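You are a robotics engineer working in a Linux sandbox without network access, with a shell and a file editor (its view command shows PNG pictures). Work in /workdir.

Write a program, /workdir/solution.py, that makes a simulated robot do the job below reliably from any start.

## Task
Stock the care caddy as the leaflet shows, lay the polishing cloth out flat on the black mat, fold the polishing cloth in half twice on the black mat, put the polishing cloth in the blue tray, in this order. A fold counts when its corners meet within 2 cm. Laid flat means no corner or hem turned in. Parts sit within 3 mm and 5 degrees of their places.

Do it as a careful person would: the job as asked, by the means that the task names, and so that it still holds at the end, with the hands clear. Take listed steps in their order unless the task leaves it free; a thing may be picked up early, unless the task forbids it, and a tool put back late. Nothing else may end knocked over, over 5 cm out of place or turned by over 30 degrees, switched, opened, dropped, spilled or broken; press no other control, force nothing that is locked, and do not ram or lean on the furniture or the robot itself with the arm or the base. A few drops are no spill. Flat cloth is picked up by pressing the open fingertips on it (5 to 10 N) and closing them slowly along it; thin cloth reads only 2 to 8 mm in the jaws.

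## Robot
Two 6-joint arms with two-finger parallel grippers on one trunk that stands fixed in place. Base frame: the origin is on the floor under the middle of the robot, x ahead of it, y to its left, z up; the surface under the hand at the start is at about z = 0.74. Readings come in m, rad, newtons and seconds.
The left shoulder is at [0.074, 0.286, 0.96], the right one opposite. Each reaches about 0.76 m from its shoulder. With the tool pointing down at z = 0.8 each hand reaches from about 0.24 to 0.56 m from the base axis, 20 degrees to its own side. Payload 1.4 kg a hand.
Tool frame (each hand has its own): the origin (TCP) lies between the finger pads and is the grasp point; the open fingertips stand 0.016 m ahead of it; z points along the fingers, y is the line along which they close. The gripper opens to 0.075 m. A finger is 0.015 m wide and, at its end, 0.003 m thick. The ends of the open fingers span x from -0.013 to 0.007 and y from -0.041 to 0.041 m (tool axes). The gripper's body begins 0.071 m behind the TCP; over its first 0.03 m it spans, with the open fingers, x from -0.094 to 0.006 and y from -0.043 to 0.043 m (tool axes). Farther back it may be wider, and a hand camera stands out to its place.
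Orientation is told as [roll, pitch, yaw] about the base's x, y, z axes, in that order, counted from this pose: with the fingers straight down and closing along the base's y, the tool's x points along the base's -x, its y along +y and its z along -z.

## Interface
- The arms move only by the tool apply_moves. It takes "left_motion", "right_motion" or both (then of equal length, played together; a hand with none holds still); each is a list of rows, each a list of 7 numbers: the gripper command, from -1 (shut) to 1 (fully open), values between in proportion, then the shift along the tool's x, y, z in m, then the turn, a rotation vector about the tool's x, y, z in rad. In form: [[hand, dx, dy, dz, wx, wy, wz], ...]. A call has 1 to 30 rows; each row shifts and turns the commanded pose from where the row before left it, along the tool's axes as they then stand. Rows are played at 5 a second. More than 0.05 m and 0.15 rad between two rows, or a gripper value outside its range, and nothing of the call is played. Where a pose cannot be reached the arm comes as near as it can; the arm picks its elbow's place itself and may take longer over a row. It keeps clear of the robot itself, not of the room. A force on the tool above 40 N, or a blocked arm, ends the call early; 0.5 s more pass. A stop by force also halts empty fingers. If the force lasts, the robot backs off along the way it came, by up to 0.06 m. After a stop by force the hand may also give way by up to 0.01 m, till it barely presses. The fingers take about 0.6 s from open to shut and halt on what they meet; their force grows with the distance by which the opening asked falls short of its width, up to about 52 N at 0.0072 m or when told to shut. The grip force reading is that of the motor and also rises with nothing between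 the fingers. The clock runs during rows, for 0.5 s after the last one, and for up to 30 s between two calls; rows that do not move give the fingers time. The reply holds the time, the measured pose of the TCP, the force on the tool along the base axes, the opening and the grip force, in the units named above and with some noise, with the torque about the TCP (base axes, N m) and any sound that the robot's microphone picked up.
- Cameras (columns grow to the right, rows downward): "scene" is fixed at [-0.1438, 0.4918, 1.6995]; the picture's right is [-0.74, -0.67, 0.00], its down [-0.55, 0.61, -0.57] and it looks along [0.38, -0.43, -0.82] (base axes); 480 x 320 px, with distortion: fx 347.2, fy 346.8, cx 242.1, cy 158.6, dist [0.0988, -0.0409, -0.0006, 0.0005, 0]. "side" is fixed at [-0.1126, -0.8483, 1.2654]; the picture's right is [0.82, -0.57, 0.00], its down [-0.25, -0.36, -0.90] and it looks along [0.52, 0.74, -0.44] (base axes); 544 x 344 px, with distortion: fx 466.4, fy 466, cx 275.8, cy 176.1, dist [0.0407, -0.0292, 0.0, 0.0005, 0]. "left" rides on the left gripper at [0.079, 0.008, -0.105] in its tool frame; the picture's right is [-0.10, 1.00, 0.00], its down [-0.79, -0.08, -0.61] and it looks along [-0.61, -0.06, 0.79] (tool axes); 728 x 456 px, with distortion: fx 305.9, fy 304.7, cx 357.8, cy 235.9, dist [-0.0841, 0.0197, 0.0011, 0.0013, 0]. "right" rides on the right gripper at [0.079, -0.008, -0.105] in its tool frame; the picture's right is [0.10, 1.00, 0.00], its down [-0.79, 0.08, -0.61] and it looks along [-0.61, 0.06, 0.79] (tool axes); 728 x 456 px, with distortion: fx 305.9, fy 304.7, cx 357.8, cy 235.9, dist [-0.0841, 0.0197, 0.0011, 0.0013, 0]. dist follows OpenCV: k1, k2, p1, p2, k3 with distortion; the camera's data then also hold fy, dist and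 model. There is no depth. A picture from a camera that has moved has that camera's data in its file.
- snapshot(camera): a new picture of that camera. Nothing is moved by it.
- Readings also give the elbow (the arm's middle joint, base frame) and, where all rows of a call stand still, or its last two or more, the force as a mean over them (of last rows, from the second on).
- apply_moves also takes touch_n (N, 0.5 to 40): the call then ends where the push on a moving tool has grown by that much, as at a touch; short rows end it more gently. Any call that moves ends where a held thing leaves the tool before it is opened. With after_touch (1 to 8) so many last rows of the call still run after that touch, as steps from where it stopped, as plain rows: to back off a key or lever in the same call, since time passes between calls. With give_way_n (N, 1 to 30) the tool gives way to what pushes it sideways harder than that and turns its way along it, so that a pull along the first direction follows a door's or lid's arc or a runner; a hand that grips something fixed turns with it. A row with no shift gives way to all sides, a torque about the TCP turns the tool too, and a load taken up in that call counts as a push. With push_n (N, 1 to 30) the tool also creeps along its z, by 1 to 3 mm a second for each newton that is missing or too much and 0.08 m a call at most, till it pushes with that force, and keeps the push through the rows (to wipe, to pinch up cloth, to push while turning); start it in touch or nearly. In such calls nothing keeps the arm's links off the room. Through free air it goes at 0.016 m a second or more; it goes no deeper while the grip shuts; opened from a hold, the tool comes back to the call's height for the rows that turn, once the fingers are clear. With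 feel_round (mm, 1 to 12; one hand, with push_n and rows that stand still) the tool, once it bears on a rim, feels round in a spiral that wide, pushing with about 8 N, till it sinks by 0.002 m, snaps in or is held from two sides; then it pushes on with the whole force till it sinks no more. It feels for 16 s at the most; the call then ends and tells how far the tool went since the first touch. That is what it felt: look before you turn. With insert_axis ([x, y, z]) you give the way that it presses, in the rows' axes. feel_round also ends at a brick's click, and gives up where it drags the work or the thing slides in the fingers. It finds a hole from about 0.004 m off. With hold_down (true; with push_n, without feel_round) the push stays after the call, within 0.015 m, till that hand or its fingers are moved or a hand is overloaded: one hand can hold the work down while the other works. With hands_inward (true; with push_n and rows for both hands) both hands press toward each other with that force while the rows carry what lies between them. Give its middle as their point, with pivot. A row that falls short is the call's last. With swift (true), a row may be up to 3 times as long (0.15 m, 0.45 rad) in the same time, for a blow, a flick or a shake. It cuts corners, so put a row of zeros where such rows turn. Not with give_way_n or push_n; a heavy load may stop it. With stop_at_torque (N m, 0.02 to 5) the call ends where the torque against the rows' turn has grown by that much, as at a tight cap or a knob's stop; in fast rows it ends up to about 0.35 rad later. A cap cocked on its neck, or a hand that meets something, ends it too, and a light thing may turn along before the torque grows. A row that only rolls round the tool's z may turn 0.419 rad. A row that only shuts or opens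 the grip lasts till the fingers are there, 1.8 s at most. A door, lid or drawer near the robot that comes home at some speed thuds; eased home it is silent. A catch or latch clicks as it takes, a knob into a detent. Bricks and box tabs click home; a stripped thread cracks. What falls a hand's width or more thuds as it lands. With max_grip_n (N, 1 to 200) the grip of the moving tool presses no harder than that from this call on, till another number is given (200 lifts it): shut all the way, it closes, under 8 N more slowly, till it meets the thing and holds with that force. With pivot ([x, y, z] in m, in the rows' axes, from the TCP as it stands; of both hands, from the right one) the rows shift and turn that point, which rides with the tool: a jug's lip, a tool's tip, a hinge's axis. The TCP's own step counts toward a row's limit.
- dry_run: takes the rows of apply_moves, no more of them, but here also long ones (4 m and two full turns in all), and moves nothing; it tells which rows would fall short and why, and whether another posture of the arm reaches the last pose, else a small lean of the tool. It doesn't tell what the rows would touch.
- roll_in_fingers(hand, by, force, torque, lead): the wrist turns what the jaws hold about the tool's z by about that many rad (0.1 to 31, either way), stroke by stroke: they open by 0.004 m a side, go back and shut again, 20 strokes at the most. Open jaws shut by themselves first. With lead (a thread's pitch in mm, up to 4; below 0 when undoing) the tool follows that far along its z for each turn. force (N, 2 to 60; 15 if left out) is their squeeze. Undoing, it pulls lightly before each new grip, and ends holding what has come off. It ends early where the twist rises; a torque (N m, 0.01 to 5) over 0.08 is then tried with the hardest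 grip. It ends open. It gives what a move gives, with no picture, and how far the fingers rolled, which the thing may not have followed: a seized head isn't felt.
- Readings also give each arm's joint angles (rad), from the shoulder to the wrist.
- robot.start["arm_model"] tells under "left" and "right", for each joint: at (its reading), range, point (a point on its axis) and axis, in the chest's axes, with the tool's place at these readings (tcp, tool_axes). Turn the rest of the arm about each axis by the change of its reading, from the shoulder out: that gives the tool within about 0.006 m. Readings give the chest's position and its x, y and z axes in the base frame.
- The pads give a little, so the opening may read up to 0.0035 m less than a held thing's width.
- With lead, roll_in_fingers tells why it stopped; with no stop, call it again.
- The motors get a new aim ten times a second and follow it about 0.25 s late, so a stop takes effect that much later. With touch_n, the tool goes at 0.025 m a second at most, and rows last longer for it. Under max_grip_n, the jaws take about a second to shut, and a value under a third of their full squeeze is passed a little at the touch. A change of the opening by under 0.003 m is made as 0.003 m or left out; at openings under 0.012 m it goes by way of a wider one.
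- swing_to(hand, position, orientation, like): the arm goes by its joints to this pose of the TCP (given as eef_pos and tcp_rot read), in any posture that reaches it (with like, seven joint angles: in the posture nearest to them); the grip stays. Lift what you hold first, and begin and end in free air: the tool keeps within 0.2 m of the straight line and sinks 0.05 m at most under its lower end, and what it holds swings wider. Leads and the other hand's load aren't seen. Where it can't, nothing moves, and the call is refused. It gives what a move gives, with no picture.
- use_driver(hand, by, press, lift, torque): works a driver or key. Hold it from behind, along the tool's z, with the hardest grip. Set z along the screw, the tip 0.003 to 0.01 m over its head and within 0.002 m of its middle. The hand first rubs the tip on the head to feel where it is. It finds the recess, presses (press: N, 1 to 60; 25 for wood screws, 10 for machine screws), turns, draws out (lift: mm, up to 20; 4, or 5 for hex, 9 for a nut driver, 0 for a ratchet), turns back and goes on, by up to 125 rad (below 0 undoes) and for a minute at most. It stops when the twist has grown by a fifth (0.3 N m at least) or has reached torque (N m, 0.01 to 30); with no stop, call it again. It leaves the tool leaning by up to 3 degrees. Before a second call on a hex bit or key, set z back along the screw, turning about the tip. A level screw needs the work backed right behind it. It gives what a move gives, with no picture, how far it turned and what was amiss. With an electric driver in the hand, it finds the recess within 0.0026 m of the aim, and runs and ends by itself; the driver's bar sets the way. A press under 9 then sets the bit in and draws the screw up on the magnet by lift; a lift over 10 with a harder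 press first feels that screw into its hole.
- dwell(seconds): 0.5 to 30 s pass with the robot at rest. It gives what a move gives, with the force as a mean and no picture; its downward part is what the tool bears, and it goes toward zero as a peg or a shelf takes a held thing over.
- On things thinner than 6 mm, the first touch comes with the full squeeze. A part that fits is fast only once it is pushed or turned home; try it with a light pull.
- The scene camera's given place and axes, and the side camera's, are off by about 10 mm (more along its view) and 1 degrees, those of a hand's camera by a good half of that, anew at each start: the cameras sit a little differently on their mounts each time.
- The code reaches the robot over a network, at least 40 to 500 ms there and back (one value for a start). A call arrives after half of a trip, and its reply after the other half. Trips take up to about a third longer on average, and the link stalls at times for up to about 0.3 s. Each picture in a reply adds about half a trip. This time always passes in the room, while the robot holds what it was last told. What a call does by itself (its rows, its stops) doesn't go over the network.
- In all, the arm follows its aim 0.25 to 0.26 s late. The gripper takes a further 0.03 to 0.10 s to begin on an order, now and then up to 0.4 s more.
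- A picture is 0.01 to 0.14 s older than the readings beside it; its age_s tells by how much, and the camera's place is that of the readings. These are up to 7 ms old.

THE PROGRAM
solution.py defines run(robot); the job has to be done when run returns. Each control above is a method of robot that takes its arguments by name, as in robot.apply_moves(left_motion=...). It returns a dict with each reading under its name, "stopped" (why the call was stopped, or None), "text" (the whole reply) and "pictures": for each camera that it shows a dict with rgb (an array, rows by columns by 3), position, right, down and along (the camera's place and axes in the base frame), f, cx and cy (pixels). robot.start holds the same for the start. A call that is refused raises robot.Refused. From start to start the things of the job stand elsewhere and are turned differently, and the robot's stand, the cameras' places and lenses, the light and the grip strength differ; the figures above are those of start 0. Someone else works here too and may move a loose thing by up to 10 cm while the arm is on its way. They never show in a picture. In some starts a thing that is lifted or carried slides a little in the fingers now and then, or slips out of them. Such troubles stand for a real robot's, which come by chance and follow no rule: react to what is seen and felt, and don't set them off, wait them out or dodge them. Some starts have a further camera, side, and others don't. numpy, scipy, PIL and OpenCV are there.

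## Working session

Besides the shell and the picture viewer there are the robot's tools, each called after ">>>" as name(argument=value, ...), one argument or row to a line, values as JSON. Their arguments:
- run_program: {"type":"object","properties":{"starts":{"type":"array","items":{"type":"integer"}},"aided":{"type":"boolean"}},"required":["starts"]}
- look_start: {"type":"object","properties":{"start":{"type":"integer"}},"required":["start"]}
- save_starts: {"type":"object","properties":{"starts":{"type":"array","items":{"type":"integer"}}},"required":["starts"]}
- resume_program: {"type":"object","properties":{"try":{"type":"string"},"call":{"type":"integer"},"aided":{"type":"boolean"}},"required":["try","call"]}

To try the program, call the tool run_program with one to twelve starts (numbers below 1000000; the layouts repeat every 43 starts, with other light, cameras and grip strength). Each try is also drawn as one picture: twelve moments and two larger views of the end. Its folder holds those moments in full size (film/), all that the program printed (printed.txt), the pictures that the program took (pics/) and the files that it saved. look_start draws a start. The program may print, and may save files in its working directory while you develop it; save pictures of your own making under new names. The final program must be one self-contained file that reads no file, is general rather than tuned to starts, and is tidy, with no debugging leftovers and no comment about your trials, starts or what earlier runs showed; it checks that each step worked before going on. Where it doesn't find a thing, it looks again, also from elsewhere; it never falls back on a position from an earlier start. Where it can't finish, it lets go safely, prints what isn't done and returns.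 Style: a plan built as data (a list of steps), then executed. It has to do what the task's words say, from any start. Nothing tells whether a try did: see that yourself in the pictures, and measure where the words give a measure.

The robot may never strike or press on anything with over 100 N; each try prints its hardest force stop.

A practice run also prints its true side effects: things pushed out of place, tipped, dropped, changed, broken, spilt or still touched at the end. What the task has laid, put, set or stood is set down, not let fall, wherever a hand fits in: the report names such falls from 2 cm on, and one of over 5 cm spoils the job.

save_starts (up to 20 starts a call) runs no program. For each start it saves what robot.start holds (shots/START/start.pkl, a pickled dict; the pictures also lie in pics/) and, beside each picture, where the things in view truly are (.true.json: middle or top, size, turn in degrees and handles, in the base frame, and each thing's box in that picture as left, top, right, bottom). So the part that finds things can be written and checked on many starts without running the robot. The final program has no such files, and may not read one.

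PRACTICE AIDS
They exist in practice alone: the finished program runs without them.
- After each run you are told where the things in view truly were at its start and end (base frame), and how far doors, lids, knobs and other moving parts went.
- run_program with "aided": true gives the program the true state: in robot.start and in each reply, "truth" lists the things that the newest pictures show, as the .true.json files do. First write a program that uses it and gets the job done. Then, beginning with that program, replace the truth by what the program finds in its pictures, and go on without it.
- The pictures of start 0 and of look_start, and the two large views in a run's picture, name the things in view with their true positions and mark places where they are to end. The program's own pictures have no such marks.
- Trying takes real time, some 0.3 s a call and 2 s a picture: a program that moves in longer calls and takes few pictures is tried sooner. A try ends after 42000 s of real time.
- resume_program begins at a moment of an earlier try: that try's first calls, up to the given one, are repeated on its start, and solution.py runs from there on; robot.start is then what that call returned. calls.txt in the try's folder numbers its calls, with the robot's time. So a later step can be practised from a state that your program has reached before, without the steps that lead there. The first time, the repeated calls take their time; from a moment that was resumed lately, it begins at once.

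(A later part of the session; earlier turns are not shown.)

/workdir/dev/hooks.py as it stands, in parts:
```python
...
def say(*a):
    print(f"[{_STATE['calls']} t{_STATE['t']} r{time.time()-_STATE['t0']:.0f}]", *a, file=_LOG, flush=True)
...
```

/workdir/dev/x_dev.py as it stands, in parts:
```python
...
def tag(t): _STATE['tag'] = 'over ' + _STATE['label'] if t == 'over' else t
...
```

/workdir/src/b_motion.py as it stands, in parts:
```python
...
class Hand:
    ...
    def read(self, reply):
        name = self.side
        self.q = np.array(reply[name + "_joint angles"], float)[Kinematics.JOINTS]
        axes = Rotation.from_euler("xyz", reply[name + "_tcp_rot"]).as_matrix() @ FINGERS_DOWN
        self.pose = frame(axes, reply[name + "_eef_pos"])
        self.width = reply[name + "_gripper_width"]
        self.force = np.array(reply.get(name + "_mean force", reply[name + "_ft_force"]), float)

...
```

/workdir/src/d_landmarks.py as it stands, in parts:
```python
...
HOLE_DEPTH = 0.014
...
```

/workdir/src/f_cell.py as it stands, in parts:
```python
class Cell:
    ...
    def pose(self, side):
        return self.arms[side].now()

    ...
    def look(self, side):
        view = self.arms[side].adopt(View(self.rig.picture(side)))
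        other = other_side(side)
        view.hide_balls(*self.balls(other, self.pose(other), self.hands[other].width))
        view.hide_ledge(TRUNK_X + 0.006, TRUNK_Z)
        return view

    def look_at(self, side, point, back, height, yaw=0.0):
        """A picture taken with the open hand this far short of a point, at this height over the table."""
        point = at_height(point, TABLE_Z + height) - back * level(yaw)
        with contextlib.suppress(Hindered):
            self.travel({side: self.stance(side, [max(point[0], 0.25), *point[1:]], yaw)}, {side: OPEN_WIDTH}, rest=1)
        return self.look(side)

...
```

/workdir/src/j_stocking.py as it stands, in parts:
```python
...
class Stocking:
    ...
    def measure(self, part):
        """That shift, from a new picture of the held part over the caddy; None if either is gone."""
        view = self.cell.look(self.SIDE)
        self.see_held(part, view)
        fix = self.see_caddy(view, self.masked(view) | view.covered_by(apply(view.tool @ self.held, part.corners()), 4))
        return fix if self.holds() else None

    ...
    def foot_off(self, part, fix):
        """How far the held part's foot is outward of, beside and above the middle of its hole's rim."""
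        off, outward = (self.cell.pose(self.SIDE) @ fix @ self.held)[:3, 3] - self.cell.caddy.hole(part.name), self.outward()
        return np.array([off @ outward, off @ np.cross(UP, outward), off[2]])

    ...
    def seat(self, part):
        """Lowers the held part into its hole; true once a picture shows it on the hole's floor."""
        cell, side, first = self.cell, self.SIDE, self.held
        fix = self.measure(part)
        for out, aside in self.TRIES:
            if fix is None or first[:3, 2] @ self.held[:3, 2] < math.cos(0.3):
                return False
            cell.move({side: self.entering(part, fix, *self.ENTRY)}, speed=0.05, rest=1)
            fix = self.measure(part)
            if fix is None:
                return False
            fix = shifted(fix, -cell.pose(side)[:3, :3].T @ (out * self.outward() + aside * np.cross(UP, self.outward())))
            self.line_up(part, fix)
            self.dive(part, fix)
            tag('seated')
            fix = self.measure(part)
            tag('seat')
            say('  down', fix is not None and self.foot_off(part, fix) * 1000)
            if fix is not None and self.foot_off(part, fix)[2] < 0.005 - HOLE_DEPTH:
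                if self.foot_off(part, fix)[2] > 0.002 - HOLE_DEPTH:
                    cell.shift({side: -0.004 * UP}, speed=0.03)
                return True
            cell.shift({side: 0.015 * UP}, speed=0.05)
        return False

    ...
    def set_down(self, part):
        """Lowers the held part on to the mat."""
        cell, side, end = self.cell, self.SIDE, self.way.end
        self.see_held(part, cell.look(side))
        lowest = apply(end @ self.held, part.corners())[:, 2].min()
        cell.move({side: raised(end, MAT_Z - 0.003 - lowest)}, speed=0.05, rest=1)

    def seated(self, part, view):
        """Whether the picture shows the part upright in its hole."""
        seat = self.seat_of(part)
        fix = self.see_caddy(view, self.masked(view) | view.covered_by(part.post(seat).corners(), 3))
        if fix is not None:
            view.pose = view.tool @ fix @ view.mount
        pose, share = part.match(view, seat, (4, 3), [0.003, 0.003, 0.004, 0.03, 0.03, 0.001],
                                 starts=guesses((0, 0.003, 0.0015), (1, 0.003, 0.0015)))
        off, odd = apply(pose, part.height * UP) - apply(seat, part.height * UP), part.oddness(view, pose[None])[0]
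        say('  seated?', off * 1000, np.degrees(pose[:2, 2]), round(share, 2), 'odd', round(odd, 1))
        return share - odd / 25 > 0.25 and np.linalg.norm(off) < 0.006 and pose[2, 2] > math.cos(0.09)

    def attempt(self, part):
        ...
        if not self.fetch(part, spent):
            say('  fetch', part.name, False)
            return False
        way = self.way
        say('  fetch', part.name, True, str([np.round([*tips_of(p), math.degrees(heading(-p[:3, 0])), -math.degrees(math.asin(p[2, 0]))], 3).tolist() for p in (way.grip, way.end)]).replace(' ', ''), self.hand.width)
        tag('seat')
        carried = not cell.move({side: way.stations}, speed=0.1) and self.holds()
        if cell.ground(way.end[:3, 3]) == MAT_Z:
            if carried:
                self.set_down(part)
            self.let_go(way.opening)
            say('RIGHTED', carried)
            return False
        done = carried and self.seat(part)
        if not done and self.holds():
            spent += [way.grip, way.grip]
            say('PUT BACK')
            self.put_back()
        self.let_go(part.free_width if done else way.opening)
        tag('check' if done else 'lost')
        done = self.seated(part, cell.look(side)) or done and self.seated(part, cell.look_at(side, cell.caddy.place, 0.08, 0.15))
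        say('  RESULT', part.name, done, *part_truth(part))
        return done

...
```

```bash
cd /workdir; python3 - <<'EOF'
p='src/j_stocking.py'
s=open(p).read()
s=s.replace('''            tag('seated')
            fix = self.measure(part)
            tag('seat')
            say('  down', fix is not None and self.foot_off(part, fix) * 1000)
            if fix is not None and self.foot_off(part, fix)[2] < 0.005 - HOLE_DEPTH:
''','''            tag('seated')
            reached, fix = self.foot_off(part, fix)[2], self.measure(part)
            tag('seat')
            say('  down', reached * 1000, fix is not None and self.foot_off(part, fix) * 1000)
            if fix is not None and self.foot_off(part, fix)[2] + min(reached + HOLE_DEPTH - 0.004, 0) < 0.005 - HOLE_DEPTH:
''')
s=s.replace('''        return share - odd / 25 > 0.25 and np.linalg.norm(off) < 0.006 and pose[2, 2] > math.cos(0.09)''','''        return share - odd / 50 > 0.28 and np.linalg.norm(off) < 0.008 and pose[2, 2] > math.cos(0.12)''')
s=s.replace('''            if carried:
                self.set_down(part)
''','''            if carried:
                self.set_down(part)
                spent.clear()
''')
s=s.replace('''        done = self.seated(part, cell.look(side)) or done and self.seated(part, cell.look_at(side, cell.caddy.place, 0.08, 0.15))
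''','''        done = self.seated(part, cell.look(side)) or done and any(
            self.seated(part, cell.look_at(side, cell.caddy.place, *stance)) for stance in [(0.08, 0.15, 0.0)] + self.STANCES[:3])
''')
open(p,'w').write(s)
EOF
for f in runs/1[0-9][0-9]_*/log.txt; do grep -B3 -h "  down " $f | grep "    at \|  down" | awk '/ at /{last=$0} / down /{split(last,a,"["); split(a[3],b,"]"); split($0,c,"["); split(c[3],d,"]"); n=split(b[1],x," "); m=split(d[1],y," "); print x[n], y[m]}'; done | sort -n | awk '{printf "%.1f/%.1f  ", $1,$2} END{print ""}'; grep -n "def look_at" -A14 src/f_cell.py
```

```text
-16.3/-14.4  -15.9/-24.0  -15.7/0.0  -15.5/-14.1  -15.2/-14.9  -15.2/-9.8  -15.2/-14.4  -15.1/-11.4  -15.1/-16.2  -15.1/-9.2  -15.0/-9.0  -14.9/-13.8  -14.8/-13.6  -14.8/-13.6  -14.7/-13.0  -14.7/-14.9  -14.7/-12.3  -14.6/-13.2  -14.6/-13.9  -14.5/-13.5  -14.5/-13.9  -14.5/-15.1  -14.5/-13.7  -14.4/-4.5  -14.4/-11.4  -14.4/-13.5  -14.2/-12.7  -14.2/-13.6  -14.2/-9.6  -14.2/-9.8  -14.2/-13.6  -14.2/-13.4  -14.1/-12.8  -14.0/-13.7  -14.0/-13.4  -14.0/-14.1  -14.0/-15.7  -13.9/-10.0  -13.9/-17.9  -13.9/-13.2  -13.8/-13.7  -13.8/-13.4  -13.8/-13.8  -13.7/-13.1  -13.7/-13.0  -13.7/-13.3  -13.7/-13.5  -13.6/-13.7  -13.5/-13.6  -13.5/-8.8  -13.5/-14.2  -13.5/-12.7  -13.4/-14.4  -13.4/-12.5  -13.4/-12.9  -13.4/-13.3  -13.4/-12.9  -13.2/-13.4  -13.2/-13.9  -13.2/-9.8  -13.1/-12.8  -13.1/-13.6  -13.1/-13.1  -12.9/-8.7  -2.2/-0.7  -2.1/-0.1  -2.0/-0.8  -2.0/-0.6  -1.9/-0.8  -1.8/0.3  -1.8/-0.3  -1.6/-1.2  -1.6/-0.8  -1.4/-0.4  -1.4/-0.7  -1.3/0.1  -1.3/-0.2  -1.3/-0.3  -1.3/0.0  -1.3/-0.3  -1.3/-0.1  -1.3/-0.4  -1.2/-0.3  -1.2/-0.2  -1.2/-0.0  -1.2/0.2  -1.1/0.3  -1.1/-0.2  -1.1/-0.2  -1.1/-0.1  -1.0/0.9  -0.9/1.2  -0.9/-0.3  -0.9/-0.0  -0.9/-0.1  -0.9/-0.1  -0.9/-0.4  -0.9/0.1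  -0.8/0.8  -0.7/0.1  -0.7/-0.0  -0.7/0.4  -0.7/0.6  -0.7/0.6  -0.7/-0.1  -0.6/-0.3  -0.6/0.3  -0.6/0.8  -0.6/-0.2  -0.6/0.9  -0.6/1.2  -0.5/0.5  -0.4/0.1  -0.4/-0.4  -0.4/0.2  -0.3/0.4  -0.1/1.4  -0.1/0.3  -0.1/0.5  -0.1/0.0  -0.0/0.1  0.1/0.1  2.5/3.8  
168:    def look_at(self, side, point, back, height, yaw=0.0):
169-        """A picture taken with the open hand this far short of a point, at this height over the table."""
170-        point = at_height(point, TABLE_Z + height) - back * level(yaw)
171-        with contextlib.suppress(Hindered):
172-            self.travel({side: self.stance(side, [max(point[0], 0.25), *point[1:]], yaw)}, {side: OPEN_WIDTH}, rest=1)
173-        return self.look(side)
174-
175-    def learn(self, views, landmarks, reaches=(12, 6, 3)):
176-        """Fits the arms' errors anew, with what these pictures show of the landmarks."""
177-        for view in views:
178-            for landmark in landmarks:
179-                seen = sight(view, landmark, landmark.place, reaches, [0.01] * 3 + [0.02] * 3)
180-                if seen and seen[2] > 0.5:
181-                    self.calibration.note(view, landmark, *seen[:2], landmark.place)
182-        self.calibration.refit()
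```

```bash
cd /workdir; python3 - <<'EOF'
p='src/j_stocking.py'
s=open(p).read()
s=s.replace('''self.foot_off(part, fix)[2] + min(reached + HOLE_DEPTH - 0.004, 0) < 0.005 - HOLE_DEPTH:''','''(reached + self.foot_off(part, fix)[2]) / 2 < 0.0045 - HOLE_DEPTH:''')
open(p,'w').write(s)
EOF
cat dev/hooks.py; cat dev/x_dev.py; cat dev/x_w.py
```

```text
# ---------------- development hooks ----------------
import pickle, time, os, sys, traceback
np.set_printoptions(precision=3, suppress=True, linewidth=200)
_LOG = open('log.txt', 'w')
_STATE = dict(calls=0, truth={}, t0=time.time(), shots=0, t=0, label='G', was='')
def say(*a):
    print(f"[{_STATE['calls']} t{_STATE['t']} r{time.time()-_STATE['t0']:.0f}]", *a, file=_LOG, flush=True)
def TR(name='polishing cloth'):
    return _STATE['truth'].get(name)
class Spy:
    def __init__(self, robot):
        self._r = robot; self.start = robot.start; self.Refused = robot.Refused
        _STATE['truth'].update({t['name']: t for t in robot.start.get('truth', [])})
    def __getattr__(self, name):
        f = getattr(self._r, name)
        def call(**kw):
            r = f(**kw); _STATE['calls'] += 1; _STATE['t'] = r.get('t', _STATE['t'])
            _STATE['truth'].update({t['name']: t for t in r.get('truth', [])})
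            odd = {k: v for k, v in r.items() if k not in ('text', 'truth', 'pictures', 't', 'taken') and not k.startswith(('left_', 'right_', 'chest')) and 'joints allow' not in k and k != 'stops so far' and v is not None}
            if odd and name != 'dry_run': say('   note', name, {k: v for k, v in kw.items() if 'motion' not in k}, str(odd)[:330])
            if name == 'dry_run' and 'short' in r['text']: print(_STATE['calls'], 'DRY', {k: v for k, v in odd.items()}, file=_CALLS, flush=True)
            return r
        return call
    def __getstate__(self): return dict(start=self.start)
    def __setstate__(self, d): self.__dict__.update(d); self._r = None
_look = Cell.look
def _spy_look(self, side, *a, **k):
    v = _look(self, side, *a, **k); _STATE['shots'] += 1
    os.makedirs('views', exist_ok=True)
    v.name = f"{_STATE['calls']:03d}_{side}"
    d = {k: x for k, x in v.__dict__.items() if k not in ('images', 'hidden', 'rgb')}
    d['png'] = cv2.imencode('.png', v.rgb)[1]; d['hid'] = np.packbits(v.hidden); d['truth'] = dict(_STATE['truth']); d['tag'] = _STATE.get('tag')
    d['tools'] = {s: self.pose(s) for s in SIDES}; d['widths'] = {s: self.hands[s].width for s in SIDES}; d['mat'] = None if self.mat is None else self.mat.place
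    pickle.dump(d, open(f'views/{v.name}.pkl', 'wb'))
    return v
Cell.look = _spy_look
def tag(t): _STATE['tag'] = t
_CALLS = open('calls.log', 'w')
_take = Rig.take
def _spy_take(self, reply):
    r = _take(self, reply); c = _STATE.get('cell')
    if c: print(_STATE['calls'], _STATE['t'], sys._getframe(2).f_code.co_name, *[f"{s[0]} tips {((c.tips(s) - MAT_Z*UP)*1000).round().astype(int).tolist()} aim {((h.aim - h.pose)[:3, 3]*1000).round().astype(int).tolist()} F {h.force.round(1).tolist()} w {h.width*1000:.1f} tilt {c.pose(s)[2, 1]*1000:.0f} |".replace(', ', ',') for s, h in self.hands.items()], file=_CALLS, flush=True)
    return r
Rig.take = _spy_take
_cell = Cell.__init__
def _spy_cell(self, robot): _cell(self, robot); _STATE['cell'] = self
Cell.__init__ = _spy_cell

I = lambda v: str((np.array(v)*1000).round().astype(int).tolist()).replace(' ', '')
def corners(): return np.array(TR()['own_corners'])
def label(g):
    if not isinstance(g, Grasp) or not TR(): return g if not isinstance(g, Grasp) else '?'
    d = np.linalg.norm((corners() - g.tip)[:, :2], axis=1); return f"{np.argmin(d)}{'' if np.sort(d)[1] > 0.035 else '+'}" if d.min() < 0.022 else '-'
def short_trace(): return ' | '.join(l.strip()[-70:] for l in traceback.format_exc().splitlines() if ('File' in l and 'solution' in l) or 'Error' in l)[-500:]
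def state(h, t):
    if h.quad is None: return
    k = corners(); D = np.linalg.norm(k[:, None]-k[None], axis=2); f, q = h.seen, h.quad; more = ''
    if f.area > 0.06 or t[0] != 'S':
        ids = [int(np.argmin(np.linalg.norm(k-p, axis=1))) for p in q.corners]
        more = f"sides {I(q.sides)} fill {q.fill:.3f} dent {I(q.dent)} yaw {math.degrees(q.yaw):.0f} "
        if t[0] == 'S': more += f"off {I((q.middle-h.best_place())[:2])} miss {I(q.missing)} blunt {I(q.blunt)} true {I([(k[i]-p)@w for i, p, w in zip(ids, q.corners, q.inwards)])} z {I(k[ids, 2]-0.744)}"
        else: more += f"box {I(q.box)} mat {int(h.on_mat())} " + (f"at {I(k - np.r_[k.mean(0)[:2], MAT_Z])} MAX {D.max()*1000:.0f} xy {np.linalg.norm((k[:, None]-k[None])[..., :2], axis=2).max()*1000:.0f}" if D.max() < 0.12 else "MEET " + str({f'{i}{j}': int(D[i, j]*1000) for i in range(4) for j in range(i) if D[i, j] < 0.12}).replace(' ', '').replace("'", '') + f" z {I(k[:, 2] - MAT_Z)} xy {I((k - q.middle)[:, :2])}")
        if t[0] == 'T': more += f" tray {I(np.abs(h.in_tray_axes(f.outline)).max(0))} mid {I(h.in_tray_axes(f.middle))} top {TR()['top_z']}"
    say('STATE', t, f"open {TR()['lies_open']} area {f.area:.4f}", more); checkpoint(h.cell, h)
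def checkpoint(c, h=None):
    os.makedirs('ck', exist_ok=True)
    st = {k: v for k, v in c.rig.robot.start.items() if k != 'pictures'}
    if not os.path.exists('ck/start.pkl'): pickle.dump(dict(st, pictures={s: c.rig.robot.start['pictures'][s] for s in SIDES}), open('ck/start.pkl', 'wb'))
    more = dict(things={n: (type(t).__name__, t.__dict__) for n, t in c.room.things.items()}, tray=c.tray.place, caddy=c.caddy.place)
    if h is not None and hasattr(h, 'mem'): more['h'] = dict(mem=h.mem); more['quad'] = {k: v for k, v in h.quad.__dict__.items() if isinstance(v, (np.ndarray, float, int, list))}
    k = _STATE['stocking']; more['loose'] = [p.name for p in k.loose]; more['poses'] = {p.name: v for p, v in k.poses.items()}
    pickle.dump(dict(hands={s: {k: v for k, v in h.__dict__.items() if k != 'arm'} for s, h in c.hands.items()}, errors={s: a.errors for s, a in c.arms.items()},
                     sightings=pickle.dumps([]), mat=c.mat.place, truth=dict(_STATE['truth']), calls=_STATE['calls'], **more), open(f"ck/{_STATE['calls']}.pkl", 'wb'))
def parts_by_truth(c):
    for p in PARTS:
        if TR(p.name): c.room.things[p.name] = p.post(standing(at_height(TR(p.name)['centre'], TR(p.name)['foot_top_z'][0])))
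_KINDS = {'lay the': 'S', 'find the polishing': 'S', 'fold the polishing cloth in half again': 'G', 'fold the': 'F', 'put the': 'T'}
def kind(step): return next((v for k, v in _KINDS.items() if step.name.startswith(k)), None)
def begin(step):
    _STATE['n'] = _STATE.get('n', -1) + (kind(step) is not None); _STATE['label'] = f"{kind(step)}{_STATE['n']}" if kind(step) else ''
    tag(('over ' if step.name.startswith('find the pol') else 'do ') + _STATE['label'] if kind(step) else 'survey' if step.name.startswith('find') else 'stock')
def tag(t): _STATE['tag'] = 'over ' + _STATE['label'] if t == 'over' else t
def after(step):
    if kind(step) and TR(): state(_STATE['cloth'], _STATE['label'])
    elif not kind(step) and _STATE['cell'].caddy is not None: checkpoint(_STATE['cell'])
_WORDS = next((l.split()[1:] for l in open('/workdir/dev/resume.txt') if l.strip() and l.split()[0] == os.path.basename(os.getcwd())[:3]), [])
def first_step(plan):
    c, h, k = _STATE['cell'], plan[6].actions[0][1].__self__, plan[1].put_down.__self__; _STATE.update(cloth=h, stocking=k)
    if _WORDS == ['cloth']:
        tag('survey'); c.survey(); parts_by_truth(c); return 6
    if not _WORDS: return 0
    d = pickle.load(open(f'/workdir/runs/{_WORDS[0]}/ck/{_WORDS[1]}.pkl', 'rb'))
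    for s in SIDES: 'probe' in _WORDS[2] or c.hands[s].__dict__.update(d['hands'][s]); c.arms[s].errors = d['errors'][s]
    c.mat, c.tray, c.caddy = Mat(d['mat']), Tray(d['tray']), Caddy(d['caddy']); _STATE['truth'] = d['truth']; _STATE['calls'] = d['calls']
    for n, (cls, x) in d['things'].items(): t = globals()[cls].__new__(globals()[cls]); t.__dict__.update(x); c.room.things[n] = t
    h.__dict__.update(d.get('h', {}))
    if 'quad' in d: h.quad = Quad.__new__(Quad); h.quad.__dict__.update(d['quad'])
    if 'loose' in d: k.loose = [p for p in PARTS if p.name in d['loose']]; k.poses = {p: d['poses'][p.name] for p in PARTS if p.name in d['poses']}
    def look(t='S'): _STATE['label'] = t + 'r'; tag('over'); h.find_in_tray() if t == 'T' else h.find(); state(h, t + 'r'); tag('do')
    def upto(n): del plan[n:]
    for n in ' '.join(_WORDS[2:]).split(';'):
        try: result = eval(n, dict(globals(), c=c, h=h, k=k, look=look, plan=plan, upto=upto))
        except Exception: say('ERROR', short_trace()); result = None; break
    return result if type(result) is int else len(plan)
def probe(h, places):
    c = h.cell; x, y, _ = h.middle
    c.travel({side: c.stance(side, [max(x - 0.06, 0.27), y + hand.sign * 0.21, 1.06], -hand.sign * 0.9) for side, hand in h.hands.items()}, dict.fromkeys(SIDES, OPEN_WIDTH), rest=1)
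    class Done(Exception): pass
    def stop(poses, *a): raise Done(str({s: (round(math.degrees(heading(p[:3, 1]))) - 90, round(math.degrees(math.acos(-p[2, 2])))) for s, p in poses.items()}))
    h.hover = stop
    for dx, dy, yaw in places:
        q = h.quad = Quad.__new__(Quad); q.yaw = math.radians(yaw); q.middle = h.best_place() + [dx, dy, 0.003]
        q.corners = q.middle + 0.2 * level(q.yaw + np.radians([-135, -45, 45, 135]))
        try: h.fold_once()
        except Done as e: say('ok', dx, dy, yaw, e)
        except Hindered as e: say('no', dx, dy, yaw)
STOPS, BESIDE, SHRINK, SHORT, WATCH, DEEP, ROLL, MODE = [], 0.024, 0.012, 0.047, True, 0.022, 0.35, 'D'
def nearest_truth(p):
    if not TR(): return ''
    d = p - corners(); return [I(x) for x in d[np.argsort(np.linalg.norm(d, axis=1))[:2]]]
SPARE, XE = 0.0, 0.325
AT = 0.052
def span(h):
    if not TR(): return np.zeros(2)
    k = corners(); o = np.argsort(k[:, 1]); pairs = [(a, b) for a in sorted(o[:2]) for b in o[2:] if (a - b) % 2]
    return np.array([apart(k[a], k[b]) for a, b in pairs][:2])
STRIP, INSIDE, NEAR, SLACK, RUN, FARLEAN, NEARLEAN = 0.012, 0.005, 0.011, 0.002, 0.18, 14, 0.22
HIGH, LAST, LEANS, INSET, UNDER, STROKE, BACK, WIPE = 1.0, 125, 0.9, 0.024, 0.032, 1.0, 0.016, (0.038, 0.055)
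def stage(h, sides, name):
    if not TR() or not WATCH or (WATCH is not True and name not in WATCH): return
    t = _STATE.get('tag'); tag('st ' + name); [h.cell.look(s) for s in sides[:1]]; tag(t); k = corners(); o = np.mean([h.cell.tips(s) for s in sides], axis=0)
    say('   ST', name, *[f'{i}:' + I(k[i] - at_height(o, MAT_Z)) for i in range(4)], 'z', I(o[2] - MAT_Z), 'w', I([h.hands[s].width*10 for s in sides]), 'top', I(TR()['top_z'] - MAT_Z), 'F', h.hands[sides[0]].force.round(0))
def knob(**k):
    for n, v in k.items(): setattr(Folding, n, v) if hasattr(Folding, n) else globals().update({n: v})
def pressed(h, pose, ahead):
    c = h.cell; _STATE['span'] = span(h)
    if TR() and WATCH: tag('st pressed'); say('   inside', I(10 * h.edge_beyond(apply(c.pose('left'), h.HEEL), ahead)), 'F', h.hands['left'].force.round(1), 'tilt', I(c.pose('left')[2, 1] - pose[2, 1])); tag('do'); _STATE['span'] = span(h)
_run = run
def run(robot):
    robot = Spy(robot)
    if len(_WORDS) > 1: robot.start = pickle.load(open(f'/workdir/runs/{_WORDS[0]}/ck/start.pkl', 'rb'))
    try: _run(robot)
    except Exception: say('CRASH', short_trace())
    say('END')
def part_truth(part):
    t = TR(part.name)
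    return [I((np.array(t['centre']) - TR('care caddy')['centre'])[:2] - HOLES[part.name][:2]), t['foot_top_z'], t['tilt']] if t else []
class Late(BaseException): pass
LIMIT, WATCH, FORCED = 5400, ['hems', 'far', 'lay3'], 3
START = int(os.getcwd().split('start')[-1]); _rng = np.random.default_rng(START)
def clock():
    if time.time() - _STATE['t0'] > LIMIT: raise Late()
_begin = begin
def begin(step):
    if not step.name.endswith('again'): clock()
    _begin(step); _STATE['tries'] = 0
def _loose_flat(self):
    q = self.quad
    return (self.seen.area > 0.078 and self.on_mat() and q.missing.max() < 0.02 and q.sides.min() > 0.272 and q.dent < 0.01 and abs(q.yaw) < 0.25 and apart(q.middle, self.best_place()) < 0.05)
Folding.is_flat = _loose_flat; Folding.FAR_TRIES = 7
if START % 2: Folding.HEM_WIDTH, Folding.HEM_INSET, Folding.HEM_LEAN = 0.05, 0.011, 0.08
def layers():
    k = corners(); o = np.argsort(k[:, 1]); pairs = [(a, b) for a in sorted(o[:2]) for b in o[2:] if (a - b) % 2]
    return np.array(sorted(pairs, key=lambda p: k[list(p), 2].sum()))
def begin_try(h):
    n = _STATE['tries'] = _STATE.get('tries', 0) + 1; _STATE['forced'] = n <= FORCED and time.time() - _STATE['t0'] < LIMIT - 500
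    v = [float(_rng.choice(x)) for x in ((0.044, 0.052, 0.06), (0.01, 0.014, 0.02), (7, 11, 16), (0, 4, 12))] if _STATE['forced'] else (0.052, 0.014, 11.0, 4)
    Folding.FAR_WIDTH, Folding.FAR_INSET, Folding.FAR_FORCE, Folding.FAR_LEAN = v
def pressed(h, sides):
    tag('x pressed'); c = h.cell
    inside = h.edge_beyond(sides[0], level(h.quad.yaw)) if h.quad.box.min() < 0.2 else [c.look(s) for s in sides] and 0
    _STATE['before'] = corners(), {s: c.pose(s) for s in sides}, {s: h.hands[s].force[2] for s in sides}, inside; tag('do')
_stage = stage
def stage(h, sides, name):
    if name != 'hems': return _stage(h, sides, name)
    c = h.cell; tag('x shut'); [c.look(s) for s in sides]; tag('do'); k1, p1, f, _ = _STATE['before']; k2 = corners(); ahead = level(h.quad.yaw)
    for s in sides:
        o = np.argsort(-h.hands[s].sign * k1[:, 1])[:2]; o = o[np.argsort(k1[o, 0])]; slid = (c.pose(s) - p1[s])[:3, 3]
        say('HEM', s[0], f"W {h.HEM_WIDTH*1000:.0f} F {f[s]:.1f} w {h.hands[s].width*1000:.1f} in {I(((k2 - k1)[o] - slid) @ ahead * [1, -1])} tails {I((k2[o] - c.tips(s)) @ ahead)} slid {I(slid[:2])} tilt {p1[s][2,1]*1000:.0f}")
def _both(h, side, ahead):
    c, left = h.cell, np.cross(UP, ahead); k1, p1, f, inside = _STATE['before']; p1 = p1[side]; tag('x shut'); c.look(side); tag('do')
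    k2, p2, w = corners(), c.pose(side), h.hands[side].width; ids = layers(); slid = (p2 - p1)[:3, 3]
    came = ((k2 - k1 - slid) @ left)[ids] * [1, -1]; good = w > 0.0026 and np.ptp(came) < 0.0125 and came.mean() > 0.3 * h.FAR_WIDTH
    say('TRY', _STATE['tries'], side[0], f"lean {math.degrees(math.acos(-p1[2, 2])):.0f} W {h.FAR_WIDTH*1000:.0f} in {inside*1000:.0f} F {f[side]:.0f} tilt {p1[2,1]*1000:.0f},{p2[2,1]*1000:.0f} slid {I(slid[:2])} | w {w*1000:.1f} came {I(came)} {'ok' if good else 'BAD'} |",
        'spans', I((k1[ids[:, 1]] - k1[ids[:, 0]]) @ left), 'off', I((k1[ids[1]] - k1[ids[0]]).mean(0)[:2]), 'tails', I(((k2 - tips_of(p2)) @ left)[ids]))
    return good and not _STATE['forced']
Folding.has_both_hems = _both
_run2 = _run
def _run(robot):
    try: _run2(robot)
    except Late: say('LATE')
```

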